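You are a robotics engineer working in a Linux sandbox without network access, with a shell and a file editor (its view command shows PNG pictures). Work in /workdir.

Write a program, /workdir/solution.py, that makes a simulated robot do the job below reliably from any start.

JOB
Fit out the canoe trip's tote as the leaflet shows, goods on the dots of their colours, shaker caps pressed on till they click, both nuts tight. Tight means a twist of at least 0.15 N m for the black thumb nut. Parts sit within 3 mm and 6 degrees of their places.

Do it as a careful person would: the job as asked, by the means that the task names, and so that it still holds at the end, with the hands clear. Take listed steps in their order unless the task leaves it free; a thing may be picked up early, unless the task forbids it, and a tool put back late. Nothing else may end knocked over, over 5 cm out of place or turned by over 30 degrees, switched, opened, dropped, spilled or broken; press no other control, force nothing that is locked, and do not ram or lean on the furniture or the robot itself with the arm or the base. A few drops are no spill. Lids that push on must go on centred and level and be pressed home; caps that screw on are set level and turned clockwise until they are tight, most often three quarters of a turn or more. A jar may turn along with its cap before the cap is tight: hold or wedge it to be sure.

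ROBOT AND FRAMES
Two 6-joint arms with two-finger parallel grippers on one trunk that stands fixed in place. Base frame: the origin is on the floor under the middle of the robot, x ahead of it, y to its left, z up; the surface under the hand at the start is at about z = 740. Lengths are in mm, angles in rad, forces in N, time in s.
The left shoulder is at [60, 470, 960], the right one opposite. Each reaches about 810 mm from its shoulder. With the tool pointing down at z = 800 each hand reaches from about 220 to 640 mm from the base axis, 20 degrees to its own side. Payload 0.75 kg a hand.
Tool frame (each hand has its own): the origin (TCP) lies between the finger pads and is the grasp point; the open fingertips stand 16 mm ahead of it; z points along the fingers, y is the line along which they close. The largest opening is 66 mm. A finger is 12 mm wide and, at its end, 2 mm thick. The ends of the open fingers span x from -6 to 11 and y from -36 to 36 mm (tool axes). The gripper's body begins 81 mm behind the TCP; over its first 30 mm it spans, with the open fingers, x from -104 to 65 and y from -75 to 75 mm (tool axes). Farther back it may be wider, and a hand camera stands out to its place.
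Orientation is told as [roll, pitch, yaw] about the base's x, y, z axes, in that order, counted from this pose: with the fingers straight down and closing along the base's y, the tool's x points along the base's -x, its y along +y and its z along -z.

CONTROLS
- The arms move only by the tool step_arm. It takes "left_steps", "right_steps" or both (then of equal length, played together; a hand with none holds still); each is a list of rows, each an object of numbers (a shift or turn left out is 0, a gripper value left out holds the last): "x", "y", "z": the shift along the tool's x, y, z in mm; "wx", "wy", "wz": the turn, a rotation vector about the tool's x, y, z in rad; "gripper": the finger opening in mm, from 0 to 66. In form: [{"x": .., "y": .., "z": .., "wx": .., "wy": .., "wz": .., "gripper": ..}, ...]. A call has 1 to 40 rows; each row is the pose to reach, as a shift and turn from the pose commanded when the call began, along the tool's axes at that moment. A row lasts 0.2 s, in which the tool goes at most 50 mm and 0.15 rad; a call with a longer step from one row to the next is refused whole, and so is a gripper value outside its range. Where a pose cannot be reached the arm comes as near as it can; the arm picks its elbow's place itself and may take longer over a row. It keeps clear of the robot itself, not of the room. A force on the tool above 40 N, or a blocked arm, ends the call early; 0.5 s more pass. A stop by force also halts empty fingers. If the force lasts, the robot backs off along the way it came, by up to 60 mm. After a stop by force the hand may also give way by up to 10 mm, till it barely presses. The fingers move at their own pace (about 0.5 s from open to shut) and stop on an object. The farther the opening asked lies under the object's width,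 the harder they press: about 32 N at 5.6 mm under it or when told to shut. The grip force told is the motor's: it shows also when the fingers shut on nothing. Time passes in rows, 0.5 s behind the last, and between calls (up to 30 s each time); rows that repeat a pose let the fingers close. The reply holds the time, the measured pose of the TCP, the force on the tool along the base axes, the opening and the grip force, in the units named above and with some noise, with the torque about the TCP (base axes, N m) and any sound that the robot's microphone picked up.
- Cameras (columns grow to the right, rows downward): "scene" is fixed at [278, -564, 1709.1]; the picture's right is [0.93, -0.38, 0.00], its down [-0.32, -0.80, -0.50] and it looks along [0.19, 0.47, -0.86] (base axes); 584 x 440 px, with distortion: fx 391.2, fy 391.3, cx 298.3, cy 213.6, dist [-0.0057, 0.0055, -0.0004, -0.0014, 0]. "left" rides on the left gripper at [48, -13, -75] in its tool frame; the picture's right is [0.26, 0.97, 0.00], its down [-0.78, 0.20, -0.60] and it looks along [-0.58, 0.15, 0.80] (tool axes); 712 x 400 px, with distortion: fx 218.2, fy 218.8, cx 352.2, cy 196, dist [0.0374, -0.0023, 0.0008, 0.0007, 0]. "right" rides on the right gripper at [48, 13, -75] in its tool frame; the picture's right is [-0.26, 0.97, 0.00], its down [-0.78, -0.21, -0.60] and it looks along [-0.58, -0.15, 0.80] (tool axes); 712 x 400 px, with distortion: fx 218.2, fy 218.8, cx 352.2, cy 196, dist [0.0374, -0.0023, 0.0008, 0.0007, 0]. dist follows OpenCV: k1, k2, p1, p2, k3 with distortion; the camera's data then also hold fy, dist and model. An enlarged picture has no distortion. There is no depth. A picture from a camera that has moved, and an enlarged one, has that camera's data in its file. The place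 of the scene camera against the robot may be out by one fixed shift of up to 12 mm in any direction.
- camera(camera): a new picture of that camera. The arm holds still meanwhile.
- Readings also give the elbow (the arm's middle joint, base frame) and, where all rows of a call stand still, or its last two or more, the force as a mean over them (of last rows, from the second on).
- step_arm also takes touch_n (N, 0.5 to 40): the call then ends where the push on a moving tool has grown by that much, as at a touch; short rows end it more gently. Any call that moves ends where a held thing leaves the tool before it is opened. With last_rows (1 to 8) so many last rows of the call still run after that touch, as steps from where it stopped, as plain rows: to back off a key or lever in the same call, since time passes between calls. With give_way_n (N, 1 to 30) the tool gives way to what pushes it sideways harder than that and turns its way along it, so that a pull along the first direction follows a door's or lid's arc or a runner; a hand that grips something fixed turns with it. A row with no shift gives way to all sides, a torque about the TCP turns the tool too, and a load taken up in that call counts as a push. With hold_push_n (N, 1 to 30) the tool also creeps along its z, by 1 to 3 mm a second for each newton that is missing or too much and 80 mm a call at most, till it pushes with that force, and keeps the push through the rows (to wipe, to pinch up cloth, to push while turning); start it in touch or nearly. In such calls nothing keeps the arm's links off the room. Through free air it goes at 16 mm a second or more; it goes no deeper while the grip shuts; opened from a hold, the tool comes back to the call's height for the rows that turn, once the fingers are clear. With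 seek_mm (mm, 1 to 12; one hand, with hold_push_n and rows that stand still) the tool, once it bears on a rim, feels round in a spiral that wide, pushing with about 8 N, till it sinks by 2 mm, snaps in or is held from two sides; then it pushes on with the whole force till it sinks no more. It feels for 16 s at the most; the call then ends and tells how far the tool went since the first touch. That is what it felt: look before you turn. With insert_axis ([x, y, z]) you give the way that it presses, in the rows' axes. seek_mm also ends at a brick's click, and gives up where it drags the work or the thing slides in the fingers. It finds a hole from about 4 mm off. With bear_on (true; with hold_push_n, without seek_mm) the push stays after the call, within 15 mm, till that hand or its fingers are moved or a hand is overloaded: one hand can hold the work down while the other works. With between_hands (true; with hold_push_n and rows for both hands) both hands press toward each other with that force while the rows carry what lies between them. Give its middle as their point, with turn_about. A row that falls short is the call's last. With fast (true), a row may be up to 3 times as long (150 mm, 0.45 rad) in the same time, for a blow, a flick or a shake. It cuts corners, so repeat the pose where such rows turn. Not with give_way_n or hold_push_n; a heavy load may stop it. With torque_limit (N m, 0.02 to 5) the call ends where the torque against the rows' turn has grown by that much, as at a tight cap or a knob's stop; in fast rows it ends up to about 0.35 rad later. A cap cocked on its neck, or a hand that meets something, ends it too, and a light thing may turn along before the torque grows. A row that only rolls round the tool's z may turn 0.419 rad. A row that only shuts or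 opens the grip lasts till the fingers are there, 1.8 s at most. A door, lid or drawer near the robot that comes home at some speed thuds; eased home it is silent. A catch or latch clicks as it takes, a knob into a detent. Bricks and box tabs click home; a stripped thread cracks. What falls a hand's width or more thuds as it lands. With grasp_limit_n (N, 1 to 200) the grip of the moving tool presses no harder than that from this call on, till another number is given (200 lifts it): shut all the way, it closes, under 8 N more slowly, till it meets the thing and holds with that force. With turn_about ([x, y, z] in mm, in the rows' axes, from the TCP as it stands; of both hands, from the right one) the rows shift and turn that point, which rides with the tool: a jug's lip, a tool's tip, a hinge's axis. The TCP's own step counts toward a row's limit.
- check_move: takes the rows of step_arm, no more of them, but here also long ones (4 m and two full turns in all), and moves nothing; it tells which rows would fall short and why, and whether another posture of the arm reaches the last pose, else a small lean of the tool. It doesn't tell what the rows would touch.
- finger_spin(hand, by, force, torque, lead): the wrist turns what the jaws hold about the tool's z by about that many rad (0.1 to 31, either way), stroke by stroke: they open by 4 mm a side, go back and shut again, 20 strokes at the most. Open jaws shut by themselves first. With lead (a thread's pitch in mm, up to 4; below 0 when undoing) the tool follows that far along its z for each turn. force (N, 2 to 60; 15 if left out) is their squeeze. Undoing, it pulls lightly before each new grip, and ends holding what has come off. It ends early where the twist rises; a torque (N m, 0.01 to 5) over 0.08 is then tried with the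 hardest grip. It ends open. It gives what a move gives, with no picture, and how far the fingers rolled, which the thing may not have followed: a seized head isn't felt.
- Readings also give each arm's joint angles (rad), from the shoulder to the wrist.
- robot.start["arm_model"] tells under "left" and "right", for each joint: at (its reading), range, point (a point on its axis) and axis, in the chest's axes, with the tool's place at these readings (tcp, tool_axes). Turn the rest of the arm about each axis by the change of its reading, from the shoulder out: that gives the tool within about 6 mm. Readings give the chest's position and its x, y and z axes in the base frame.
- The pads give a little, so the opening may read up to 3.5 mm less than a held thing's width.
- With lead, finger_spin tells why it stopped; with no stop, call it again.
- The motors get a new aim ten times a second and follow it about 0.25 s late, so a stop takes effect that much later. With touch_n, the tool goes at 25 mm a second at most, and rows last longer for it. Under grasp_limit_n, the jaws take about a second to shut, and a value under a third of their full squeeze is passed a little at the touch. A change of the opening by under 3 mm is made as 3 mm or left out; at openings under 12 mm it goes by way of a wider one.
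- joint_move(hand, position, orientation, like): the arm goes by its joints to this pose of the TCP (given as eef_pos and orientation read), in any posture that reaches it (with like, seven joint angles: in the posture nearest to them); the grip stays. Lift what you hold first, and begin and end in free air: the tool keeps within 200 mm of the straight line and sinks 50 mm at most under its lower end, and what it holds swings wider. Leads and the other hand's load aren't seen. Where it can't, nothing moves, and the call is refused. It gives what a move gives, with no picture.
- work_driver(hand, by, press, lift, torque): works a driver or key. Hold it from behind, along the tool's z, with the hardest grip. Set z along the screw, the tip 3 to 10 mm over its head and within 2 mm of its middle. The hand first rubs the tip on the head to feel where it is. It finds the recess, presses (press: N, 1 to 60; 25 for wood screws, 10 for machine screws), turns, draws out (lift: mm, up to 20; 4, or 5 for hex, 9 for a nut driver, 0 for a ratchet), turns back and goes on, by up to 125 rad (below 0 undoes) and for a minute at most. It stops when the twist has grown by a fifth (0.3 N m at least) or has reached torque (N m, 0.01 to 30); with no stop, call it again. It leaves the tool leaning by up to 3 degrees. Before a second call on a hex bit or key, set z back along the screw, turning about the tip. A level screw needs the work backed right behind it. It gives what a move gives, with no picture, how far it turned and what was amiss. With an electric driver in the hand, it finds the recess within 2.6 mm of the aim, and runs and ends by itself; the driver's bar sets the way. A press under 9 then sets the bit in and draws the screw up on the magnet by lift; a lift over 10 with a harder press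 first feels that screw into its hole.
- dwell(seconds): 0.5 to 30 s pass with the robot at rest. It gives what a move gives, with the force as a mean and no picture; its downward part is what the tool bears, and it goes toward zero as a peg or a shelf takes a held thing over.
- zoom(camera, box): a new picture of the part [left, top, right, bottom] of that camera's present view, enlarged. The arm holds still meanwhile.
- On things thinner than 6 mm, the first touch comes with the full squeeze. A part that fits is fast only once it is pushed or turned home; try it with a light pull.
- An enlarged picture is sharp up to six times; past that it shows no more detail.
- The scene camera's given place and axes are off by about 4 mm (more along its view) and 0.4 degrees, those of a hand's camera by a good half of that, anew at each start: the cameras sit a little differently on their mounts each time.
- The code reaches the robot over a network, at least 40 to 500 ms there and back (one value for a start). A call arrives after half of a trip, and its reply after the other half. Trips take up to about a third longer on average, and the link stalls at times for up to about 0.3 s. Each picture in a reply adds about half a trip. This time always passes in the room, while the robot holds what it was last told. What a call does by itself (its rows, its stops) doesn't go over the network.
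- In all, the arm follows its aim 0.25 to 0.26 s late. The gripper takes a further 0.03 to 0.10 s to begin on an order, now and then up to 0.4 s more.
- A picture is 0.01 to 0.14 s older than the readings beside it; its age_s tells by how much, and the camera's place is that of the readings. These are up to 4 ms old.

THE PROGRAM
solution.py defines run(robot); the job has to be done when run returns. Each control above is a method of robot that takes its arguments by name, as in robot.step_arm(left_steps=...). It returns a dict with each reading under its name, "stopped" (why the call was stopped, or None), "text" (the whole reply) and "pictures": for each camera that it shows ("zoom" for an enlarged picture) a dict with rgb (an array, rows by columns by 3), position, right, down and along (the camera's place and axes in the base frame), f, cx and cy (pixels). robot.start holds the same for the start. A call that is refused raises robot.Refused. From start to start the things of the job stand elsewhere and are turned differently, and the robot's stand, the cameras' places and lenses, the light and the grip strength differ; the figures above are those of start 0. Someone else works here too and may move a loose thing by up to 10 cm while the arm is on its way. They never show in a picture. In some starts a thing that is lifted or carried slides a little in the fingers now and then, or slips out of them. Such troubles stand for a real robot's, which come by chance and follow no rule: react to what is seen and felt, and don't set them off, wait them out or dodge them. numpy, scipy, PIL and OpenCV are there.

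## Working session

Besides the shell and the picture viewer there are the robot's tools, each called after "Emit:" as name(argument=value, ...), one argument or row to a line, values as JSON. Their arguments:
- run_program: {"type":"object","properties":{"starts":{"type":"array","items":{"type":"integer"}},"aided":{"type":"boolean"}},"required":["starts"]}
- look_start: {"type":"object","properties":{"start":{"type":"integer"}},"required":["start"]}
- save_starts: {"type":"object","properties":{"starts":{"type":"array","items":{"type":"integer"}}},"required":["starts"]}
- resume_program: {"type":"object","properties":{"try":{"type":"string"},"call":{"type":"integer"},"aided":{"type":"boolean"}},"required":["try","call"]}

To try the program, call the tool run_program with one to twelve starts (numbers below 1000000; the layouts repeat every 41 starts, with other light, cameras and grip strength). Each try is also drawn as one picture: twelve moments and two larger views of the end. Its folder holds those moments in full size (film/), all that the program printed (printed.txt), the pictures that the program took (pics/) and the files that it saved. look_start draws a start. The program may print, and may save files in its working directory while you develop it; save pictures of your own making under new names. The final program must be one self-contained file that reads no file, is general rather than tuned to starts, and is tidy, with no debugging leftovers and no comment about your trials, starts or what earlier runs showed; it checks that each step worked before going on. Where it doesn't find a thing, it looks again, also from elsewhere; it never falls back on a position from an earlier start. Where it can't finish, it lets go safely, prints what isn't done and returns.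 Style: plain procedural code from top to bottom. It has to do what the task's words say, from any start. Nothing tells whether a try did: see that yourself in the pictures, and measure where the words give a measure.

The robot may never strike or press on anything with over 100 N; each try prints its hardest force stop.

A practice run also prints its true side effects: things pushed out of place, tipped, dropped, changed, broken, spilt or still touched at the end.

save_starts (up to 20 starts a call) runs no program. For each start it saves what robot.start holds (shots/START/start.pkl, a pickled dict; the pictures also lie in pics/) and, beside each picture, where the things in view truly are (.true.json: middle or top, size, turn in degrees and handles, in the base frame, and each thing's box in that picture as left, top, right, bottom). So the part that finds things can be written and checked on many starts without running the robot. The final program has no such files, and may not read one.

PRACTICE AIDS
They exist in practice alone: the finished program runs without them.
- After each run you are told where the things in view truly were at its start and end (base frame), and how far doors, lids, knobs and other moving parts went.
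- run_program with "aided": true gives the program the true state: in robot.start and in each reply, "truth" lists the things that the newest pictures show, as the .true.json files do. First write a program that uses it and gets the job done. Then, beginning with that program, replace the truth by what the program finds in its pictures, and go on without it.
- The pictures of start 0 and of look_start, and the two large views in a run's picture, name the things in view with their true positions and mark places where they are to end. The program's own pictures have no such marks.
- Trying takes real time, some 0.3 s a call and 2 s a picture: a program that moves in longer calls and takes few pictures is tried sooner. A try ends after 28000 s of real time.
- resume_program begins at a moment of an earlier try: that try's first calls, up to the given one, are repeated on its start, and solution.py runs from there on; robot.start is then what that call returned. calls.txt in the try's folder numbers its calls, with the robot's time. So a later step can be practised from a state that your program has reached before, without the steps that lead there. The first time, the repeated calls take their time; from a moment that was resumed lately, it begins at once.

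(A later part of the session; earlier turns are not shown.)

```bash
cd /workdir/dev; cat src/01_base.py src/02_motion.py src/03_shapes.py
```

```text
"""Fit out the canoe trip's tote: dividers, goods, shaker caps, carrying bar and thumb nuts.

Poses are 4 x 4 matrices in the base frame, lengths are in mm and angles in rad. A thing is a dict with
its kind, its name and its pose; its frame lies at the middle of its foot, with z up.
"""
import itertools
import math
import pickle, time, traceback  #DBG

import cv2
import numpy as np
from scipy.optimize import least_squares, linear_sum_assignment
from scipy.spatial import ConvexHull
from scipy.spatial.transform import Rotation

TABLE = 740.0
HANDS = ("left", "right")
SIDE = {"left": 1.0, "right": -1.0}
OTHER = {"left": "right", "right": "left"}
UP = np.array([0.0, 0.0, 1.0])

STATE = {}
ARMS = {}
THINGS = []
MISSING = []
LOG = []  #DBG
def dbg(*a):  #DBG
    with open('dbg.txt', 'a') as f: print(f"[{STATE.get('calls', 0)} {STATE.get('time', 0):.0f}s]", *[np.round(v, 2).tolist() if isinstance(v, (np.ndarray, float, np.floating)) else v for v in a], file=f)  #DBG
def six(T): return np.r_[T[:3, 3], np.degrees(turn_of(T))]  #DBG


class Trouble(Exception):
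    """A step did not come out as it should."""


# ---------------------------------------------------------------- poses

def rot_x(a):
    c, s = math.cos(a), math.sin(a)
    return np.array([[1.0, 0, 0], [0, c, -s], [0, s, c]])


def rot_y(a):
    c, s = math.cos(a), math.sin(a)
    return np.array([[c, 0, s], [0, 1.0, 0], [-s, 0, c]])


def rot_z(a):
    c, s = math.cos(a), math.sin(a)
    return np.array([[c, -s, 0], [s, c, 0], [0, 0, 1.0]])


def rot_about(w):
    angle = math.sqrt(w[0] ** 2 + w[1] ** 2 + w[2] ** 2)
    if angle < 1e-15:
        return np.eye(3)
    k = np.array([[0, -w[2], w[1]], [w[2], 0, -w[0]], [-w[1], w[0], 0]]) / angle
    return np.eye(3) + math.sin(angle) * k + (1 - math.cos(angle)) * k @ k


def pose(place=(0, 0, 0), axes=None):
    T = np.eye(4)
    T[:3, 3] = place
    if axes is not None:
        T[:3, :3] = axes
    return T


def flat(x, y, yaw=0.0, z=TABLE):
    return pose((x, y, z), rot_z(yaw))


def inverse(T):
    return pose(-T[:3, :3].T @ T[:3, 3], T[:3, :3].T)


def apply(T, points):
    return np.asarray(points, float) @ T[:3, :3].T + T[:3, 3]


def shifted(T, by):
    return pose(T[:3, 3] + by, T[:3, :3])


def turn_of(T):
    return Rotation.from_matrix(T[:3, :3]).as_rotvec()


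def twist_of(T):
    return np.concatenate([T[:3, 3], turn_of(T)])


def twisted(x):
    return pose(x[:3], rot_about(x[3:6]))


def yaw_of(T):
    return math.atan2(T[1, 0], T[0, 0])


def tilt_of(T):
    return math.acos(min(1.0, max(-1.0, T[2, 2])))


def heading(a):
    return np.array([math.cos(a), math.sin(a), 0.0])


def between(A, B, t):
    return pose(A[:3, 3] + t * (B[:3, 3] - A[:3, 3]), A[:3, :3] @ rot_about(t * turn_of(inverse(A) @ B)))


def pointing_down(yaw, lean=0.0):
    """Tool axes with the camera looking toward yaw, and the fingers leaning that way by lean."""
    return rot_z(yaw) @ rot_y(math.pi - lean)


# ---------------------------------------------------------------- kinematics

UPPER_ARM = np.array([60.0, 0.0, 300.0])
FOREARM = 300.0
WRIST_TO_TCP = 200.0
SHOULDER = {hand: np.array([60.0, 470.0 * SIDE[hand], 960.0]) for hand in HANDS}
JOINT_LOW = np.array([-2.9, -1.7, 0.5, -2.2, 0.2, -2.92])
JOINT_HIGH = np.array([2.9, 1.205, 2.75, 2.2, 2.12, 2.92])
LEEWAY = np.array([1.0, 0.05, 1.0, 1.0, 0.5, 1.0])
MOUNT = {hand: pose((47.72, -12.63 * SIDE[hand], -75.0),
                    rot_z(-math.pi / 2 - 0.2587 * SIDE[hand]) @ rot_x(0.6395) @ rot_z(math.pi)) for hand in HANDS}


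def outward(hand, P):
    """The direction from a hand's shoulder to a place, seen from above."""
    return math.atan2(P[1, 3] - SHOULDER[hand][1], P[0, 3] - SHOULDER[hand][0])


def links(hand, q):
    """The elbow, the wrist and the tool pose at these six joint angles."""
    way = -SIDE[hand]
    axes = rot_z(way * q[0]) @ rot_y(q[1])
    elbow = SHOULDER[hand] + axes @ UPPER_ARM
    axes = axes @ rot_y(q[2])
    wrist = elbow + FOREARM * axes[:, 2]
    axes = axes @ rot_z(way * q[3]) @ rot_y(q[4]) @ rot_z(way * q[5])
    return elbow, wrist, pose(wrist + WRIST_TO_TCP * axes[:, 2], axes)


def forward(hand, q):
    return links(hand, q)[2]


def backward(hand, T):
    """The joint angles, elbow up, for a tool pose; beyond its reach the arm is taken as stretched."""
    way = -SIDE[hand]
    x, y, z = T[:3, 3] - WRIST_TO_TCP * T[:3, 2] - SHOULDER[hand]
    upper, crook = math.hypot(UPPER_ARM[0], UPPER_ARM[2]), math.atan2(UPPER_ARM[0], UPPER_ARM[2])
    bend = math.acos(min(1.0, max(-1.0, (x * x + y * y + z * z - upper ** 2 - FOREARM ** 2) / (2 * upper * FOREARM))))
    swing = math.atan2(y, x)
    lift = (math.atan2(math.hypot(x, y), z) - crook
            - math.atan2(FOREARM * math.sin(bend), upper + FOREARM * math.cos(bend)))
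    W = (rot_z(swing) @ rot_y(lift + bend + crook)).T @ T[:3, :3]
    return np.array([way * swing, lift, bend + crook, way * math.atan2(W[1, 2], W[0, 2]),
                     math.acos(min(1.0, max(-1.0, W[2, 2]))), way * math.atan2(W[2, 1], -W[2, 0])])


def joint_errors(q, trim):
    """How far the links truly stand from the motors' readings: offsets, sag under their weight and gearing."""
    fore = q[1] + q[2]
    on_wrist = 0.7 * (math.sin(fore) * math.cos(q[4]) + math.cos(fore) * math.sin(q[4]) * math.cos(q[3]))
    on_elbow = 3.7 * math.sin(fore) + on_wrist
    on_shoulder = 6.4 * math.sin(q[1] + 0.2) + on_elbow
    on_roll = -0.7 * math.sin(fore) * math.sin(q[4]) * math.sin(q[3])
    load = np.array([0.0, on_shoulder - 7, on_elbow - 3.5, on_roll, on_wrist, 0.0])
    return trim[0:6] + trim[12:18] * load + trim[18:24] * (q - (0.7, 0.4, 1.2, 0.0, 1.3, 0.0))


def true_stand(hand, trim):
    return shifted(twisted(trim[24:30]), SHOULDER[hand]) @ pose(-SHOULDER[hand])


def true_tool(hand, q, trim=None):
    if trim is None:
        return ARMS[hand]["stand"] @ forward(hand, q + joint_errors(q, ARMS[hand]["trim"]))
    return true_stand(hand, trim) @ forward(hand, q + joint_errors(q, trim))


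def true_mount(hand, trim=None):
    return MOUNT[hand] @ twisted((ARMS[hand]["trim"] if trim is None else trim)[6:12])


def in_range(q, spare):
    return (q > JOINT_LOW + spare * LEEWAY).all() and (q < JOINT_HIGH - spare * LEEWAY).all()


def joints_for(hand, T, spare=0.0):
    """The motor angles that truly put the tool at T, or None where that is out of reach."""
    real = backward(hand, inverse(ARMS[hand]["stand"]) @ T)
    if real[2] < JOINT_LOW[2] - 0.1:
        return None
    q = real - joint_errors(real - ARMS[hand]["trim"][:6], ARMS[hand]["trim"])
    return q if in_range(q, spare) else None


# ---------------------------------------------------------------- motion

PLAY = np.array([4.5, 12.0, 8.0, 3.0, 4.0, 4.0]) * 1e-3
STIFFNESS = np.array([85.0, 235.0, 210.0, 25.0, 85.0, 10.0])
OPEN = 66.0
SPREAD = np.random.default_rng(0).random(20000)


def note(reply):
    """Take in the readings of a reply."""
    STATE["text"] = reply["text"]
    STATE['calls'] = STATE.get('calls', -1) + 1; STATE['time'] = reply.get('time_s', STATE.get('time', 0))  #DBG
    if 'truth' in reply: STATE['truth'] = reply['truth']  #DBG
    for hand in HANDS:
        if hand + "_eef_pos" in reply:
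            arm = ARMS[hand]
            axes = Rotation.from_euler("xyz", reply[hand + "_orientation"]).as_matrix() @ pointing_down(0.0)
            arm["read"] = pose(reply[hand + "_eef_pos"], axes)
            arm["q"] = backward(hand, pose(arm["read"][:3, 3] + arm["bias"][:3], rot_about(arm["bias"][3:]) @ axes))
            arm["width"] = reply[hand + "_width"]
            arm["force"] = np.array(reply[hand + "_contact_force"])
            arm["torque"] = np.array(reply[hand + "_wrist_torque"])
            carry_along(hand)
    return reply


def carry_along(hand):
    held = ARMS[hand]["held"]
    if held is not None:
        held["pose"] = tool(hand) @ held["in hand"]


def wake(robot):
    STATE.clear()
    STATE["robot"] = robot
    THINGS.clear()
    MISSING.clear()
    for hand in HANDS:
        ARMS[hand] = {"trim": np.zeros(30), "stand": np.eye(4), "bias": np.zeros(6), "slack": np.zeros(6),
                      "held": None, "looks": 0}
    note(robot.start)
    for arm in ARMS.values():
        arm["aim"] = arm["q"].copy()


def tool(hand):
    return true_tool(hand, ARMS[hand]["q"])


def restart(hand):
    """After a stop, or a move that the robot made by itself, the command lies where the arm is."""
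    ARMS[hand].update(aim=ARMS[hand]["q"].copy(), slack=np.zeros(6))


def play_rows(hand, path, pressing=False, **options):
    """Send one row for each set of joint angles, leading each joint by the play that its friction takes up."""
    arm = ARMS[hand]
    while len(path):
        start = inverse(forward(hand, arm["aim"] + arm["slack"]))
        aim, slack, rows = arm["aim"], arm["slack"], []
        for q in path[:40]:
            lead = np.clip(slack + 4 * (q - aim), -PLAY, PLAY)
            step = twist_of(start @ forward(hand, q + lead))
            if rows and np.linalg.norm(step[3:]) > 2.6:
                break
            aim, slack = q, lead
            rows.append(dict(zip(("x", "y", "z", "wx", "wy", "wz"), map(float, step))))
        path = path[len(rows):]
        reply = note(STATE["robot"].step_arm(**{hand + "_steps": rows}, **options))
        arm.update(aim=aim if pressing else arm["q"].copy(), slack=slack)
        extra = [l for l in reply['text'].split('\n') if not l.startswith(('time_s', 'left_', 'right_', 'chest')) and 'joints allow' not in l]  #DBG
        if extra: dbg('  !!', hand, extra)  #DBG
        if STATE.get('trace'): dbg('      rows', hand, len(rows), 'miss', tool(hand)[:3, 3] - true_tool(hand, aim)[:3, 3], 'F', arm['force'], 'w', arm['width'])  #DBG
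        if reply["stopped"] or "out of reach" in reply["text"]:
            restart(hand)
            return False
    return True


def paced(hand, path, pace):
    """Fill in a path of joint angles so that no row is longer than pace, with a gentle start and end."""
    path = np.array(path)
    fine = np.concatenate([np.linspace(a, b, 2 + int(np.abs(b - a).max() / 0.05))[1:] for a, b in zip(path, path[1:])])
    fine = np.vstack([path[:1], fine])
    poses = [forward(hand, q) for q in fine]
    steps = [max(np.linalg.norm(b[:3, 3] - a[:3, 3]) / pace,
                 np.linalg.norm(b[:3, :3] - a[:3, :3]) / 1.414 / (pace / 330),
                 1e-6) for a, b in zip(poses, poses[1:])]
    along = np.concatenate([[0], np.cumsum(steps)])
    count = int(along[-1] + (2.0 if along[-1] > 1 else 1.0))
    weights = np.minimum(1.0, np.minimum(np.arange(count), np.arange(count)[::-1]) * 0.5 + 0.5)
    marks = np.cumsum(weights) / weights.sum() * along[-1]
    return [np.array([np.interp(mark, along, joint) for joint in fine.T]) for mark in marks]


def sweep(hand, path, pace=30.0, **options):
    return play_rows(hand, paced(hand, [ARMS[hand]["aim"], *path], pace), **options)


def line_to(hand, A, B, spacing=10.0):
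    """Joint angles along the straight line from A to B, or None where it leaves the arm's reach."""
    count = 1 + int(max(np.linalg.norm(B[:3, 3] - A[:3, 3]), 150 * np.linalg.norm(turn_of(inverse(A) @ B))) / spacing)
    path = [joints_for(hand, between(A, B, (i + 1) / count), -0.07) for i in range(count)]
    if any(q is None for q in path) or any(np.abs(a - b).max() > 1 for a, b in zip(path, path[1:])):
        return None
    return path


def posture(hand, T):
    q = joints_for(hand, T, -0.07)
    if q is None:
        raise Trouble(f"the {hand} hand can't reach its place")
    return q


def aimed(hand):
    return true_tool(hand, ARMS[hand]["aim"])


def glide(hand, T, pace=15.0, **options):
    """Move the tool along a straight line to T."""
    path = line_to(hand, aimed(hand), T, min(pace, 10.0))
    if path is None:
        raise Trouble(f"the {hand} hand can't reach along its line")
    return sweep(hand, path, pace, **options)


def set_fingers(hand, width, **options):
    """Open or shut the fingers while the arm keeps its command."""
    note(STATE["robot"].step_arm(**{hand + "_steps": [{"gripper": float(width)}] * 3}, **options))


def close_on(hand, width):
    """Bring the fingers gently up to a thing of that width, then squeeze it."""
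    openings = [width + 2, width - 1.5, width - 4.5] if width > 16 else []
    note(STATE["robot"].step_arm(**{hand + "_steps": [{"gripper": float(w)} for w in openings + [0, 0, 0]]}))


def press(hand, point, forces):
    """Push straight down at a point with each force in turn until a snap is heard, and ease off again.

    Each joint is sent as far beyond its place as its share of the load bends it, so nothing pushes sideways.
    """
    arm = ARMS[hand]
    start, local, heard = arm["q"].copy(), apply(inverse(tool(hand)), point), False
    levers = np.array([point[2] - apply(true_tool(hand, start + 1e-4 * unit), local)[2] for unit in np.eye(6)]) / 0.1
    for force in forces:
        goal = start + force * levers / STIFFNESS
        went = play_rows(hand, [*np.linspace(arm["aim"], goal, 6)[1:], goal], pressing=True)
        heard = "snap" in STATE["text"]
        dbg('    press', force, apply(tool(hand), local) - point, arm['force'])  #DBG
        if heard or not went:
            break
    play_rows(hand, np.linspace(arm["aim"], arm["q"], 6)[1:])
    return heard


def roll(hand, by, step, **options):
    """Turn the wrist alone, clockwise as the hand sees it; returns whether it went all the way."""
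    aim = ARMS[hand]["aim"]
    goal = aim + (0, 0, 0, 0, 0, -SIDE[hand] * by)
    return play_rows(hand, [*np.linspace(aim, goal, 2 + int(abs(by) / step))[1:], goal, goal], pressing=True, **options)


def settle(hand, T, marks, within, run_in=13.0):
    """Bring the tool down to T so that the marks (tool frame) are right to within that much sideways.

    A joint stops most evenly when it has been running, so every try comes from above with a slight turn that
    keeps all joints moving. What is left of the miss is averaged over the tries and taken out.
    """
    arm, goal, middle = ARMS[hand], posture(hand, T), apply(T, np.mean(marks, axis=0))
    starts = [joints_for(hand, pose(middle + run_in * UP, rot_about(0.035 * turn - 0.0175)) @ pose(-middle) @ T, -0.15)
              for turn in SPREAD[:180].reshape(-1, 3)]
    run = max((goal - q for q in starts if q is not None),
              key=lambda run: np.abs(run / (5, 9, 9, 13, 13, 3)).min(), default=0 * goal)
    for attempt in range(14):
        rows = paced(hand, [arm["aim"], goal - run], 15.0)
        rows += [goal - run * t for t in (1.0, 0.72, 0.46, 0.24, 0.08, 0.0)]
        if not play_rows(hand, rows, pressing=True):
            raise Trouble(f"the {hand} hand met something")
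        arm["aim"] = arm["aim"] + (arm["q"] - arm["aim"]) / min(attempt + 1.3, 4)
        miss = apply(tool(hand), marks) - apply(T, marks)
        allowed = within * (1 + 0.08 * attempt)
        if np.linalg.norm(miss[:, :2], axis=1).max() < allowed and np.abs(miss[:, 2]).max() < 0.6 + allowed:
            break
    dbg('    settle', hand, attempt + 1, np.linalg.norm(miss[:, :2], axis=1).max(), miss[:, 2])  #DBG


# ---------------------------------------------------------------- shapes
# A shape holds convex solids (as planes), points on its sharp edges with their directions, and barrels:
# round parts (one end, its radius, the other end, its radius) whose outline depends on the view.

PLANES = 20
FLOOR = 9.0
WALL = 52.0
POST = 150.0
STUD = 176.0
STUD_X = 146.5
PITCH = 66.0
DOT_RADIUS = 16.75
RACK_ROWS = (0.0, 40.0, 80.0, 120.0)
GOODS = {
    "oil flask": ("flask", -1.5, 0.5, (0.09, 0.08, -0.56)),
    "syrup flask": ("flask", -0.5, 0.5, (0.01, -0.41, -0.69)),
    "soap flask": ("flask", 0.5, 0.5, (-0.90, -0.32, 0.37)),
    "match tin": ("tin", 1.5, 0.5, (-0.28, -0.10, 0.23)),
    "salt shaker": ("shaker", -1.5, -0.5, (0.32, 0.49, 0.74)),
    "pepper shaker": ("shaker", -0.5, -0.5, (-0.87, -0.71, -0.40)),
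    "cinnamon shaker": ("shaker", 0.5, -0.5, (-0.23, -0.51, -0.54)),
    "chili shaker": ("shaker", 1.5, -0.5, (-0.01, -0.83, -0.67)),
}
DOTS = np.array([(column * PITCH, row * PITCH, FLOOR) for _, column, row, _ in GOODS.values()])
DOT_TINTS = np.array([tint for *_, tint in GOODS.values()])


def hull(corners):
    corners = np.asarray(corners, float)
    planes = ConvexHull(corners).equations
    planes = planes[np.unique(np.round(planes * (200, 200, 200, 5)), axis=0, return_index=True)[1]]
    assert len(planes) <= PLANES, len(planes)  #DBG
    middle = (corners.min(0) + corners.max(0)) / 2
    return np.resize(planes, (PLANES, 4)), middle, np.linalg.norm(corners - middle, axis=1).max(), corners


def block(xs, ys, zs):
    return hull([(x, y, z) for x in xs for y in ys for z in zs])


def drum(x, y, z0, r0, z1, r1):
    turns = np.arange(16) * math.pi / 8
    return hull([(x + r * math.cos(a), y + r * math.sin(a), z) for z, r in ((z0, r0), (z1, r1)) for a in turns])


def edge(*corners):
    rows = []
    for a, b in zip(np.array(corners, float), np.array(corners[1:], float)):
        length = np.linalg.norm(b - a)
        count = max(1, round(length))
        rows += [np.concatenate([a + (b - a) * (i + 0.5) / count, (b - a) / length]) for i in range(count)]
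    return np.array(rows)


def ring(x, y, z, radius):
    a = np.linspace(0, 2 * math.pi, max(12, round(2 * math.pi * radius)), endpoint=False)
    return np.column_stack([x + radius * np.cos(a), y + radius * np.sin(a), 0 * a + z, -np.sin(a), np.cos(a), 0 * a])


def shape(solids, edges=(), barrels=()):
    planes, middles, radii, corners = zip(*solids)
    return {"planes": np.array(planes), "middles": np.array(middles), "radii": np.array(radii), "corners": corners,
            "barrels": list(barrels), "edges": np.vstack(list(edges) + [np.zeros((0, 6))])}


def tote_shape():
    solids = [block((-139.5, 139.5), (-73.5, 73.5), (0, FLOOR))]
    edges = [ring(x, y, z + 0.2, DOT_RADIUS) for x, y, z in DOTS] + [edge((-129.5, -68.5, WALL), (129.5, -68.5, WALL))]
    barrels = []
    for s in (-1, 1):
        solids += [block((-139.5, 139.5), (63.5 * s, 73.5 * s), (0, WALL)),
                   block((129.5 * s, 139.5 * s), (-73.5, 73.5), (0, WALL)),
                   hull([(s * STUD_X + u * a, v * b, z) for u in (-1, 1) for v in (-1, 1)
                         for a, b in ((7, 11.8), (5.8, 13)) for z in (4, POST)]),
                   drum(s * STUD_X, 0, POST, 3, STUD, 3)]
        barrels += [((s * STUD_X, 0, POST + 2), 2.9, (s * STUD_X, 0, STUD - 2), 2.9)]
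        barrels += [((s * STUD_X + u, v, WALL + 10), 2, (s * STUD_X + u, v, POST - 4), 2)
                    for u in (-5, 5) for v in (-11, 11)]
        edges += [edge((-139, 73.5 * s, WALL), (139, 73.5 * s, WALL))]
        for x in (-PITCH, 0, PITCH):
            for u in (-1, 1):
                edges += [edge((x + 4.3 * u, 63.5 * s, WALL), (x + 4.3 * u, 68.5 * s, WALL)),
                          edge((x + 2.9 * u, 63.5 * s, FLOOR + 10), (x + 2.9 * u, 63.5 * s, WALL - 4))]
        for a, b in ((-129.5, -70.3), (-61.7, -4.3), (4.3, 61.7), (70.3, 129.5)):
            edges += [edge((a, 63.5 * s, WALL), (b, 63.5 * s, WALL))]
        for v in (-1, 1):
            edges += [edge((129.5 * s, 63.5 * v, WALL), (129.5 * s, 4.3 * v, WALL), (134.5 * s, 4.3 * v, WALL)),
                      edge((139.5 * s, 73 * v, WALL), (139.5 * s, 15 * v, WALL)),
                      edge((129.5 * s, 2.9 * v, FLOOR + 10), (129.5 * s, 2.9 * v, WALL - 4))]
    return shape(solids, edges, barrels)


def turned_shape(profile, rings):
    """A round thing, from the (height, radius) corners of its profile and those that show as rings."""
    parts = [(z0, r0, z1, r1) for (z0, r0), (z1, r1) in zip(profile, profile[1:]) if z1 > z0]
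    return shape([drum(0, 0, *part) for part in parts], [ring(0, 0, z, r) for z, r in rings],
                 [((0, 0, z0), r0, (0, 0, z1), r1) for z0, r0, z1, r1 in parts if z1 - z0 > 8])


def divider_shape(half, slots, mouth):
    """A divider whose slots open toward its top (mouth 1) or its foot (mouth -1)."""
    open_z, root_z, shut_z = 30 + 29.8 * mouth, 30 - 0.5 * mouth, 30 - 29.8 * mouth
    ends = [-half] + [x + d for x in slots for d in (-2.9, 2.9)] + [half]
    solids = [block((-half, half), (-2.5, 2.5), (shut_z, root_z))]
    solids += [block(span, (-2.5, 2.5), (shut_z, open_z)) for span in zip(ends[::2], ends[1::2])]
    edges = [edge((x, -2.5, 59.8), (x, 2.5, 59.8)) for x in (-half, half)]
    for y in (-2.5, 2.5):
        edges += [edge((-half + 2, y, shut_z), (half - 2, y, shut_z))]
        edges += [edge((a + 2, y, open_z), (b - 2, y, open_z)) for a, b in zip(ends[::2], ends[1::2])]
        edges += [edge((x, y, 2), (x, y, 59.8)) for x in (-half, half)]
        edges += [edge((x, y, root_z), (x, y, open_z - 2 * mouth)) for x in ends[1:-1]]
    return shape(solids, edges)


def bar_shape():
    solids = [hull([(x, s * y, 8 + t * z)
                    for x in (-136, 136) for s in (-1, 1) for t in (-1, 1) for y, z in ((12, 5), (9, 8))])]
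    barrels = [((-130, y, z), 4.7, (130, y, z), 4.7) for y in (-7, 7) for z in (5, 11)]
    edges = []
    for x in (-STUD_X, STUD_X):
        solids.append(drum(x, 0, 0, 13, 16, 13))
        barrels.append(((x, 0, 0), 12.9, (x, 0, 16), 12.9))
        edges += [ring(x, 0, 0, 12.9), ring(x, 0, 16, 12.9)] + [ring(x, 0, 16, 3.67)] * 2
    return shape(solids, edges, barrels)


def finger_shape(s):
    rows = ((16.5, -2, 8.5, 0, 2), (-35, -21, 23, 4.5, 24.5), (-50, -27, 30, 6.5, 27), (-81, -25, 25, 7.5, 28))
    return shape([hull([(x, s * y, z) for z, x0, x1, y0, y1 in rows for x in (x0, x1) for y in (y0, y1)])])


def palm_shape(s):
    return shape([block((-18, 18), (-75, 75), (-96, -80)), block((38, 65), (-26 * s, 0), (-90, -66)),
                  block((-104, -55), (-21, 21), (-137, -96)), block((-55, 60), (-21, 21), (-130, -96)),
                  drum(0, 0, -230, 45, -130, 45)])


SHAPES = {
    "table": shape([block((0, 690), (-650, 650), (-40, 0))],
                   [edge((350, 650, 0), (0, 650, 0), (0, -650, 0), (350, -650, 0))]),
    "leaflet": shape([hull([(x, y, z) for y in (-212, 212) for x, z in ((0, 0), (152, 263), (200, 0))])],
                     [edge((0, -212, 0), (0, 212, 0)), edge((48.5, -202, 84), (48.5, 202, 84))]),
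    "tote": tote_shape(),
    "long divider": divider_shape(133.8, (-PITCH, 0, PITCH), 1),
    "short divider": divider_shape(67.9, (0,), -1),
    "rack": shape([block((-76, 76), (-24, 144), (0, 8))]
                  + [block((28 * s, 52 * s), (y + 3.3 * t, y + 8.3 * t), (0, 22))
                     for s in (-1, 1) for t in (-1, 1) for y in RACK_ROWS]),
    "bar": bar_shape(),
    "shaker": turned_shape([(0, 23.9), (73.8, 23.9), (73.8, 18), (84, 18)],
                           [(0, 23.9), (73.8, 23.9), (73.8, 18), (84, 18)]),
    "capped shaker": turned_shape([(0, 23.9), (85, 23.9), (85, 22.9), (89, 22.9)],
                                  [(0, 23.9), (74.4, 23.9), (89, 22.9)]),
    "flask": turned_shape([(0, 24.3), (87.8, 24.3), (99.8, 14), (112.7, 14), (113.7, 13)],
                          [(0, 24.3), (87.8, 24.3), (99.8, 14), (113.7, 13)]),
    "tin": turned_shape([(0, 23.3), (84, 23.3), (84, 23.5), (93.5, 23.5), (95, 22)], [(0, 23.3), (84, 23.5), (95, 22)]),
    "cap": turned_shape([(0, 23.8), (10, 23.8), (10, 22.9), (14, 22.9)], [(0, 23.8), (14, 22.9)]),
    "nut": turned_shape([(2.4, 13.7), (14.4, 13.6)], [(2.4, 13.7), (14.4, 13.5), (14.4, 3.37), (14.4, 3.37)]),
    "finger+": finger_shape(1),
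    "finger-": finger_shape(-1),
    "left palm": palm_shape(1),
    "right palm": palm_shape(-1),
    "base": shape([block((-300, 168), (-585, 585), (700, 830))]
                  + [drum(x, y, 830, 100, 960, 100) for x, y, _ in SHOULDER.values()]),
    "limb": shape([drum(0, 0, -40, 45, FOREARM, 35)]),
}


def fingers(T, width):
    return [{"kind": "finger+", "pose": T @ pose((0, width / 2, 0))},
            {"kind": "finger-", "pose": T @ pose((0, -width / 2, 0))}]


def arm_parts(hand, q, width):
    """The fingers, the palm and the two limbs of an arm, as things."""
    T = true_tool(hand, q)
    joints = [SHOULDER[hand], links(hand, q)[0], apply(T, (0, 0, -WRIST_TO_TCP))]
    parts = fingers(T, width) + [{"kind": hand + " palm", "pose": T}]
    for start, (x, y, z) in zip(joints, np.diff(joints, axis=0)):
        parts.append({"kind": "limb",
                      "pose": pose(start, rot_z(math.atan2(y, x)) @ rot_y(math.atan2(math.hypot(x, y), z)))})
    return parts


def other_arm(hand):
    return arm_parts(OTHER[hand], ARMS[OTHER[hand]]["q"], ARMS[OTHER[hand]]["width"])


def all_but(things, *left_out):
    return [thing for thing in things if not any(thing is one for one in left_out)]


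def forget(thing):
    THINGS[:] = all_but(THINGS, thing)


def lose(thing):
    forget(thing)
    MISSING.append(thing)


def lies(thing):
    return thing["pose"][2, 2] < 0.5


def on_its_side(kind, P):
    """The pose of a good that lies with its middle over the level frame P, and its top toward P's x."""
    return P @ pose((-HOLDS[kind][3] / 2, 0, 24), rot_y(math.pi / 2))


def footing(thing):
    """The frame about which a thing on the table may have shifted and turned: its own, or a level one where it lies."""
    return pose(apply(thing["pose"], HOLDS[thing["kind"]][3] / 2 * UP)) if lies(thing) else thing["pose"]


def riders_of(thing):
    return [rider for rider in THINGS if rider.get("on") is thing]


def put(thing, T):
    """Give a thing a new pose; what stands on it goes along."""
    for rider in riders_of(thing):
        rider["pose"] = T @ inverse(thing["pose"]) @ rider["pose"]
    thing["pose"] = T


def solids_of(things, grow=0.0):
    """The planes, middles and radii of all solids of these things, in the base frame."""
    planes, middles, radii = [np.zeros((0, PLANES, 4))], [np.zeros((0, 3))], [np.zeros(0)]
    for thing in things:
        form = SHAPES[thing["kind"]]
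        planes.append(form["planes"] @ inverse(thing["pose"]) - (0, 0, 0, grow))
        middles.append(apply(thing["pose"], form["middles"]))
        radii.append(form["radii"] + 2 * abs(grow))
    return np.concatenate(planes), np.concatenate(middles), np.concatenate(radii)


def hidden(points, eye, solids):
    """Which of the points have one of the solids between them and the eye."""
    planes, middles, radii = solids
    rays = points - eye
    length = np.linalg.norm(rays, axis=1, keepdims=True)
    along = np.clip((rays / length) @ (middles - eye).T, 0, length)
    point, solid = np.nonzero(((middles - eye) ** 2).sum(1)
                              - along * (2 * (rays / length) @ (middles - eye).T - along) < radii ** 2)
    near = np.einsum("nkj,nj->nk", planes[solid, :, :3], points[point]) + planes[solid, :, 3]
    far = (planes[..., :3] @ eye + planes[..., 3])[solid]
    cut = near / np.where(near == far, 1e-9, near - far)
    enter = np.where(near > 0, np.where(far > 0, 2.0, cut), 0.0).max(1, initial=0)
    leave = np.where((near <= 0) & (far > 0), cut, 1.0).min(1, initial=1)
    result = np.zeros(len(points), bool)
    result[point[enter < leave]] = True
    return result
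```

```bash
cd /workdir/dev; cat src/04_travel.py src/05_vision.py
```

```text
# ---------------------------------------------------------------- keeping clear

FAR = 30.0
BASE = solids_of([{"kind": "base", "pose": np.eye(4)}])


def skin(corners, step):
    """Points about step apart on a convex solid, its corners and edges first."""
    count = int(2 * np.ptp(corners, axis=0).max() / step) + 1
    shares = np.array([(i, j, count - i - j) for i in range(count + 1) for j in range(count + 1 - i)]) / count
    shares = shares[np.argsort(-(shares == 0).sum(1), kind="stable")]
    points = np.einsum("sk,fkj->sfj", shares, corners[ConvexHull(corners).simplices]).reshape(-1, 3)
    return points[np.unique(np.floor(points / step), axis=0, return_index=True)[1]]


def skin_of(thing):
    form = SHAPES[thing["kind"]]
    if "skin" not in form:
        form["skin"] = np.vstack([skin(corners, max(6.0, radius / 7 if radius > 150 else min(11.0, radius / 7)))
                                  for corners, radius in zip(form["corners"], form["radii"])])
    return form["skin"]


def gap(points, solids):
    """How far the points stay from the solids, up to FAR."""
    planes, low, high = solids[0], points.min(0), points.max(0)
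    nearest = planes[..., :3] @ ((low + high) / 2) + planes[..., 3] - np.abs(planes[..., :3]) @ ((high - low) / 2)
    planes = planes[nearest.max(1, initial=-FAR) < FAR].transpose(1, 0, 2).reshape(-1, 4).astype(np.float32)
    depths = planes[:, :3] @ points.T.astype(np.float32) + planes[:, 3:]
    return float(depths.reshape(PLANES, -1).max(0).min(initial=FAR))


def room_for(parts, solids):
    return min(gap(apply(part["pose"], skin_of(part)), solids) for part in parts)


def off_base(hand, q):
    """How far the hand stays from the robot's own base, both truly and as the arm's controller reckons it."""
    tools = [T for T in (forward(hand, q), true_tool(hand, q)) if T[0, 3] < 430]
    return min([room_for(fingers(T, OPEN) + [{"kind": hand + " palm", "pose": T}], BASE) for T in tools], default=FAR)


def obstacles(hand):
    """The solids that this hand has to keep clear of."""
    things = solids_of(all_but(THINGS, ARMS[hand]["held"]))
    return tuple(np.concatenate(pair) for pair in zip(things, solids_of(other_arm(hand), 8.0)))


def moving_parts(hand, q):
    parts, held = arm_parts(hand, q, ARMS[hand]["width"]), ARMS[hand]["held"]
    if held is not None:
        parts.append({"kind": held["kind"], "pose": parts[2]["pose"] @ held["in hand"]})
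    return parts[:3] + parts[4:]


def leg(hand, a, b):
    """Joint angles along the line from a to b, with the wrist turned so that a held thing stays upright."""
    count, held = 1 + int(np.abs((b - a) * (600, 600, 450, 250, 250, 150)).max() / 12), ARMS[hand]["held"]
    path = list(np.linspace(a, b, count + 1))
    if held is not None:
        ups = [forward(hand, q)[:3, :3] @ held["in hand"][:3, 2] for q in path]
        for i in range(1, count):
            T, up = forward(hand, path[i]), ups[0] + (ups[-1] - ups[0]) * i / count
            axes = rot_about(np.cross(ups[i], up)) @ T[:3, :3]
            path[i] = backward(hand, pose(T[:3, 3] + WRIST_TO_TCP * (axes[:, 2] - T[:3, 2]), axes))
    return path


def leg_is_clear(hand, path, solids, ends, spare):
    """Whether the arm can follow the path with room to spare; near the ends it need have no more room than there."""
    path = np.array(path)
    if not in_range(path, -0.1) or np.abs(np.diff(path, axis=0)).max() > 0.4:
        return False
    for q in path[np.argsort(SPREAD[:len(path)])]:
        parts = moving_parts(hand, q)
        wanted = min([spare] + [room - 1.5 + 0.1 * np.linalg.norm(parts[2]["pose"][:3, 3] - place)
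                                for place, room in ends])
        if min(room_for(parts, solids), off_base(hand, q)) < wanted:
            return False
    return True


def raised(hand, q, rise):
    """Joint angles for the tool that much higher, leaning and drawn in as far as the arm's reach asks."""
    T = true_tool(hand, q)
    out = heading(outward(hand, T))
    for k in range(60):
        axes = rot_about(np.cross(out, UP) * min(0.0175 * k, 0.28)) @ T[:3, :3]
        higher = joints_for(hand, pose(T[:3, 3] + rise * UP - 7.5 * max(0, k - 16) * out, axes), -0.05)
        if higher is not None and np.abs(higher - q).max() < 1.5:
            return higher
    return None


def route(hand, start, goal, spare=14.0):
    """The legs of a clear way between two postures, over all that stands on the table; None if there is none."""
    solids, known, rng = obstacles(hand), {}, np.random.default_rng(3)
    ends = [(true_tool(hand, q)[:3, 3], min(room_for(moving_parts(hand, q), solids), off_base(hand, q)))
            for q in (start, goal)]

    def legs_through(*stops):
        stops = [start] + [q for q in stops if q is not None] + [goal]
        for a, b in zip(stops, stops[1:]):
            key = a.tobytes() + b.tobytes()
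            if key not in known:
                path = leg(hand, a, b)
                known[key] = path if leg_is_clear(hand, path, solids, ends, spare) else None
            if known[key] is None:
                return None
        return [known[a.tobytes() + b.tobytes()] for a, b in zip(stops, stops[1:])]

    rises, above = np.array([0, 25, 55, 90, 130, 180, 240]), []
    ceiling = TABLE + (125 if ARMS[hand]["held"] is None else 160)
    for q in (start, goal):
        lowest = min(apply(part["pose"], skin_of(part))[:, 2].min() for part in moving_parts(hand, q))
        least = max(0.0, ceiling - lowest) if np.linalg.norm(ends[0][0] - ends[1][0]) > 90 else 0.0
        above.append([raised(hand, q, rise) if rise else None for rise in least + rises])
    for i, j in sorted(np.ndindex(len(rises), len(rises)), key=sum):
        legs = legs_through(above[0][i], above[1][j])
        if legs:
            return legs
    for _ in range(150):
        a, b = (side[rng.integers(5)] for side in above)
        middle = raised(hand, (start + goal) / 2 + rng.normal(size=6) * (0.3, 0.15, 0.3, 0, 0, 0.5),
                        rng.uniform(40, 220))
        held = ARMS[hand]["held"]
        if middle is not None and (held is None or tilt_of(true_tool(hand, middle) @ held["in hand"]) < 0.45):
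            legs = legs_through(a, middle, b)
            if legs:
                return legs
    return route(hand, start, goal, 0.45 * spare) if spare > 4 else None


def follow(hand, legs):
    pace = 40.0 if ARMS[hand]["held"] is None else 25.0
    if not play_rows(hand, [q for path in legs for q in paced(hand, path, pace) + [path[-1]]]):
        raise Trouble(f"the {hand} hand was stopped on its way")


def parking(hand):
    return joints_for(hand, pose((290, 430 * SIDE[hand], 1090), pointing_down(0.0)))


def park(hand):
    """Draw the hand back to its own side, high above everything."""
    if np.abs(ARMS[hand]["q"] - parking(hand)).max() > 0.15:
        legs = route(hand, ARMS[hand]["aim"], parking(hand))
        if legs is None:
            raise Trouble(f"the {hand} hand can't draw back")
        follow(hand, legs)


def travel(hand, goal):
    """Take the hand to a posture by a clear way, with the other one out of that way."""
    park(OTHER[hand])
    legs = route(hand, ARMS[hand]["aim"], goal)
    if legs is None:
        raise Trouble(f"the {hand} hand finds no clear way")
    follow(hand, legs)


# ---------------------------------------------------------------- pictures and edge fits

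WIDE = {"f": 218.2, "cx": 352.2, "cy": 196.0, "size": (712, 400)}


def project(view, points):
    seen = apply(inverse(view["pose"]), points)
    depth = np.maximum(seen[..., 2:], 1e-3)
    return view["f"] * seen[..., :2] / depth + (view["cx"], view["cy"])


def in_frame(view, pixels, margin=3):
    return ((pixels >= margin) & (pixels <= np.array(view["size"]) - 1 - margin)).all(-1)


def wide_view(hand, T):
    return dict(WIDE, pose=T @ true_mount(hand))


def snap(hand, points=None, margin=8):
    """An enlarged picture from a hand's camera, of its whole view or of the part that holds the points."""
    arm = ARMS[hand]
    box = np.array([0, 0, *WIDE["size"]], float)
    if points is not None:
        view = wide_view(hand, tool(hand))
        pixels = np.clip(project(view, points), 0, WIDE["size"])
        middle, half = (pixels.max(0) + pixels.min(0)) / 2, (pixels.max(0) - pixels.min(0)) / 2 + margin
        half = min(356.0, max(half[0], half[1] * 1.78, 60.0)) * np.array([1, 1 / 1.78])
        middle = np.clip(middle, half, WIDE["size"] - half)
        box = np.concatenate([middle - half, middle + half])
    picture = note(STATE["robot"].zoom(camera=hand, box=[round(v) for v in box]))["pictures"]["zoom"]
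    axes = Rotation.from_matrix(np.array([picture["right"], picture["down"], picture["along"]]).T).as_matrix()
    read = pose(picture["position"], axes) @ inverse(MOUNT[hand])
    arm["looks"] += 1
    bias = np.concatenate([read[:3, 3] - arm["read"][:3, 3], turn_of(read @ inverse(arm["read"]))])
    arm["bias"] += (bias - arm["bias"]) / min(arm["looks"], 8)
    q = arm["q"] = backward(hand, read)
    carry_along(hand)
    rgb = np.asarray(picture["rgb"], np.uint8)
    view = {"hand": hand, "q": q, "tool": true_tool(hand, q), "width": arm["width"], "rgb": rgb,
            "size": rgb.shape[1::-1], "f": picture["f"], "cx": picture["cx"], "cy": picture["cy"]}
    view["pose"] = view["tool"] @ true_mount(hand)
    view["hands"] = fingers(view["tool"], arm["width"]) + other_arm(hand)
    view['call'] = STATE['calls']; LOG.append(('view', {k: (cv2.imencode('.jpg', v, [1, 97])[1] if k == 'rgb' else v) for k, v in view.items()}, [dict(t) for t in THINGS], STATE.get('truth'), {h: ARMS[h]['trim'].copy() for h in HANDS}))  #DBG
    return view


def toned(view, coarse=1):
    """The picture with its dark parts lifted and its grain smoothed."""
    if ("toned", coarse) not in view:
        view["toned", coarse] = cv2.GaussianBlur(np.sqrt(view["rgb"].astype(np.float32) * 255),
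                                                 (0, 0), 0.4 + 0.4 * coarse)
    return view["toned", coarse]


def sampled(image, pixels, outside=None):
    border = {"borderMode": cv2.BORDER_REPLICATE} if outside is None else {"borderValue": (outside,) * 3}
    return cv2.remap(image, pixels.astype(np.float32), None, cv2.INTER_LINEAR, **border)


def covered(view, points):
    """Which of the points lie behind the robot's fingers or its other arm."""
    return hidden(points, view["pose"][:3, 3], solids_of(view["hands"], 0.8))


def outline(view, thing, others):
    """The visible edge points of a thing: their places, their pixels and the edges' normals in the picture."""
    form, eye = SHAPES[thing["kind"]], view["pose"][:3, 3]
    rows = [form["edges"]]
    near = apply(inverse(thing["pose"]), eye)
    for a, ra, b, rb in form["barrels"]:
        axis = np.subtract(b, a)
        share = (near - a) @ axis / (axis @ axis)
        aside = near - a - share * axis
        reach, radius = np.linalg.norm(aside), ra + (rb - ra) * share
        if abs(radius) < reach:
            for s in (-1, 1):
                out = rot_about(axis / np.linalg.norm(axis) * s * math.acos(radius / reach)) @ aside / reach
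                rows.append(edge(a + ra * out, b + rb * out))
    rows = np.vstack(rows)
    points = apply(thing["pose"], rows[:, :3])
    pixels = project(view, points)
    along = project(view, points + rows[:, 3:] @ thing["pose"][:3, :3].T) - pixels
    length = np.linalg.norm(along, axis=1)
    keep = np.flatnonzero(in_frame(view, pixels) & (length > 4 * SPREAD[:len(rows)]))
    keep = keep[~hidden(points[keep], eye, solids_of([thing], -0.4))]
    keep = keep[~hidden(points[keep], eye, solids_of(all_but(others, thing), -0.3))]
    keep = keep[~covered(view, points[keep])]
    along = along[keep] / length[keep, None]
    return points[keep], pixels[keep], np.column_stack([along[:, 1], -along[:, 0]])


def edge_profiles(view, pixels, normals, reach, coarse):
    """The colour contrast across each edge point, in half steps from -reach to reach; a step is coarse pixels."""
    steps = np.arange(-2 * reach - 2, 2 * reach + 3) / 2 * coarse
    across = pixels[:, None] + steps[:, None] * normals[:, None]
    along = np.column_stack([-normals[:, 1], normals[:, 0]])[:, None]
    colours = sum(sampled(toned(view, coarse), across + k * coarse * along) for k in (-1.5, 0.0, 1.5)) / 3
    contrast = np.linalg.norm(colours[:, 4:] - colours[:, :-4], axis=2)
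    return np.where(in_frame(view, across[:, 2:-2], 1), contrast, 0)


def edge_rates(view, points, normals):
    """How far each edge moves across itself in the picture for a shift of its point, in pixels per mm."""
    seen = apply(inverse(view["pose"]), points)
    rates = np.column_stack([normals, -(normals * seen[:, :2]).sum(1) / seen[:, 2]]) * view["f"] / seen[:, 2:]
    return rates @ view["pose"][:3, :3].T


def loose(item, shift, turn=0.0, about=None):
    """A thing or view whose pose a fit may change, by about that many mm and degrees along the axes of about."""
    sigma = np.concatenate([np.broadcast_to(shift, 3), np.radians(np.broadcast_to(turn, 3))])
    return {"item": item, "first": item["pose"], "about": twisted(twist_of(item["pose"] if about is None else about)),
            "sigma": np.maximum(sigma, (1e-3, 1e-3, 1e-3, 1e-6, 1e-6, 1e-6))}


def gather(views, things, free, reach, doubt):
    """Edge profiles of the things in the views, with how each answers to the free poses (in sigmas).

    The profiles are made coarse enough for doubt sigmas to move an edge by no more than a few steps.
    """
    profiles, slopes, owners = [], [], []
    others = THINGS + all_but(things, *THINGS)
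    for view in views:
        for index, thing in enumerate(things):
            points, pixels, normals = outline(view, thing, others)
            if not len(points):
                continue
            rates = edge_rates(view, points, normals)
            slope = np.zeros((len(points), 6 * len(free)))
            for k, entry in enumerate(free):
                item = entry["item"]
                way = 1 if item is thing or item is thing.get("on") else -1 if item is view else 0
                if way:
                    local = rates @ entry["about"][:3, :3]
                    arms = apply(inverse(entry["about"]), points)
                    slope[:, 6 * k:6 * k + 6] = way * np.hstack([local, np.cross(arms, local)]) * entry["sigma"]
            coarse = int(np.clip(round(doubt * np.median(np.linalg.norm(slope, axis=1)) / 5), 1, 5))
            profiles.append(edge_profiles(view, pixels, normals, reach, coarse))
            slopes.append(slope / coarse)
            owners.append(np.full(len(points), index))
    if not profiles:
        return np.zeros((0, 4 * reach + 1)), np.zeros((0, 6 * len(free))), np.zeros(0, int)
    return np.vstack(profiles), np.vstack(slopes), np.concatenate(owners)


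def edge_peaks(profiles):
    """Where each profile has its peaks, as a strength from 0 to 1, and the peaks' places to a part of a step."""
    left, middle, right = profiles[:, :-2], profiles[:, 1:-1], profiles[:, 2:]
    peak = (middle > left) & (middle >= right) & (middle > 3.0)
    fine = np.where(peak, 0.5 * (left - right) / np.minimum(left - 2 * middle + right, -1e-6), 0)
    places = (np.arange(middle.shape[1]) - middle.shape[1] // 2 + fine) / 2
    return np.where(peak, middle ** 2 / (middle ** 2 + 10.0 ** 2), 0), places


def best_guess(strength, slopes, state, rng):
    """Search all free poses at once for the shift that puts most edges on peaks."""
    pick = rng.permutation(len(slopes))[:500]
    strength, slopes = strength[pick].astype(np.float32), slopes[pick]
    worth = max(10.0, len(pick) / 6)
    rows, middle = np.arange(len(pick)), strength.shape[1] // 2
    guesses, spread = np.zeros((1, len(state))), 1.0
    for blur, count, keep in ((6.0, 3000, 30), (4.0, 1500, 15), (2.5, 900, 6), (2.0, 500, 1)):
        table = cv2.sepFilter2D(strength, -1, np.exp(-0.5 * (np.arange(-18, 19) / blur) ** 2), np.ones(1),
                                borderType=cv2.BORDER_CONSTANT)
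        table = np.minimum(table, 1.0)
        table[:, [0, -1]] = table.mean()
        scale = np.minimum(spread, blur / (1e-6 + np.sqrt((slopes ** 2).mean(0)))) if spread < 1 else 1.0
        trials = np.vstack([guesses, guesses[rng.integers(len(guesses), size=count)]
                            + scale * rng.normal(size=(count, len(state)))])
        places = np.clip(np.rint(2 * trials @ slopes.T).astype(int) + middle, 0, 2 * middle)
        score = table[rows, places].mean(1) * worth - 0.5 * ((trials + state) ** 2).sum(1) / 2
        guesses, spread = trials[np.argsort(-score)[:keep]], spread * 0.4
    return guesses[0]


def fit(views, things, free, reach=12):
    """Change the free poses so that the things' edges lie on those in the pictures.

    Returns for each thing the share of its visible edge points that found an edge and their number, and leaves
    in each free entry how sure its pose now is (spread, in mm and rad) and what the pictures told of it (weight).
    """
    rng = np.random.default_rng(1)
    state = np.zeros(6 * len(free))
    for width, doubt in ((reach, 1.0), (4, 0.5), (2, 0.2), (1, 0.0)):
        first = doubt == 1.0
        profiles, slopes, owners = gather(views, things, free, reach if first else 2 * width + 1, doubt)
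        if len(profiles) < 6:
            for entry in free:
                entry.update(spread=entry["sigma"], weight=np.zeros((6, 6)))
            return [(0.0, 0)] * len(things)
        strength, places = edge_peaks(profiles)
        change = best_guess(strength, slopes, state, rng) if first else np.zeros(len(state))
        for _ in range(4):
            off = places - (slopes @ change)[:, None]
            merit = strength / (1 + (off / (2.0 if first else max(0.7, 0.6 * width))) ** 2) ** 2
            best = np.arange(len(merit)), merit.argmax(1)
            weights = merit[best]
            told = slopes.T @ (slopes * weights[:, None])
            change = np.linalg.solve(told + np.eye(len(state)), slopes.T @ (weights * places[best]) - state)
        state += change
        for k, entry in enumerate(free):
            move = entry["about"] @ twisted(state[6 * k:6 * k + 6] * entry["sigma"]) @ inverse(entry["about"])
            put(entry["item"], move @ entry["first"])
    spread = np.sqrt(np.diag(np.linalg.inv(told + np.eye(len(state)))))
    for k, entry in enumerate(free):
        part = slice(6 * k, 6 * k + 6)
        entry.update(spread=spread[part] * entry["sigma"],
                     weight=told[part, part] / np.outer(entry["sigma"], entry["sigma"]))
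    found = np.where(np.abs(off[best]) < 1.3, strength[best], 0)
    return [(found[owners == i].mean() if (owners == i).any() else 0.0, int((owners == i).sum()))
            for i in range(len(things))]


def overall(shares):
    """The share of all the edge points of several things that found an edge."""
    shares = np.reshape(shares, (-1, 2))
    return shares[:, 0] @ shares[:, 1] / (shares[:, 1].sum() + 5)


def plan_view(view, z, corner, size, cell):
    """The picture laid onto the level plane at height z, and where in it that plane is in sight of the camera."""
    x, y = np.meshgrid(corner[0] + cell * np.arange(size[0]), corner[1] + cell * np.arange(size[1]))
    pixels = project(view, np.dstack([x, y, 0 * x + z]))
    if "clear" not in view:
        u, v = np.meshgrid(np.arange(0, view["size"][0] + 4, 4.0), np.arange(0, view["size"][1] + 4, 4.0))
        rays = np.column_stack([(u.ravel() - view["cx"]) / view["f"], (v.ravel() - view["cy"]) / view["f"],
                                np.ones(u.size)])
        view["clear"] = (~covered(view, apply(view["pose"], 130 * rays))).reshape(u.shape).astype(np.float32)
    seen = (sampled(view["clear"], pixels / 4, 0) > 0.99) & in_frame(view, pixels, 1)
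    return sampled(toned(view), pixels), seen
```

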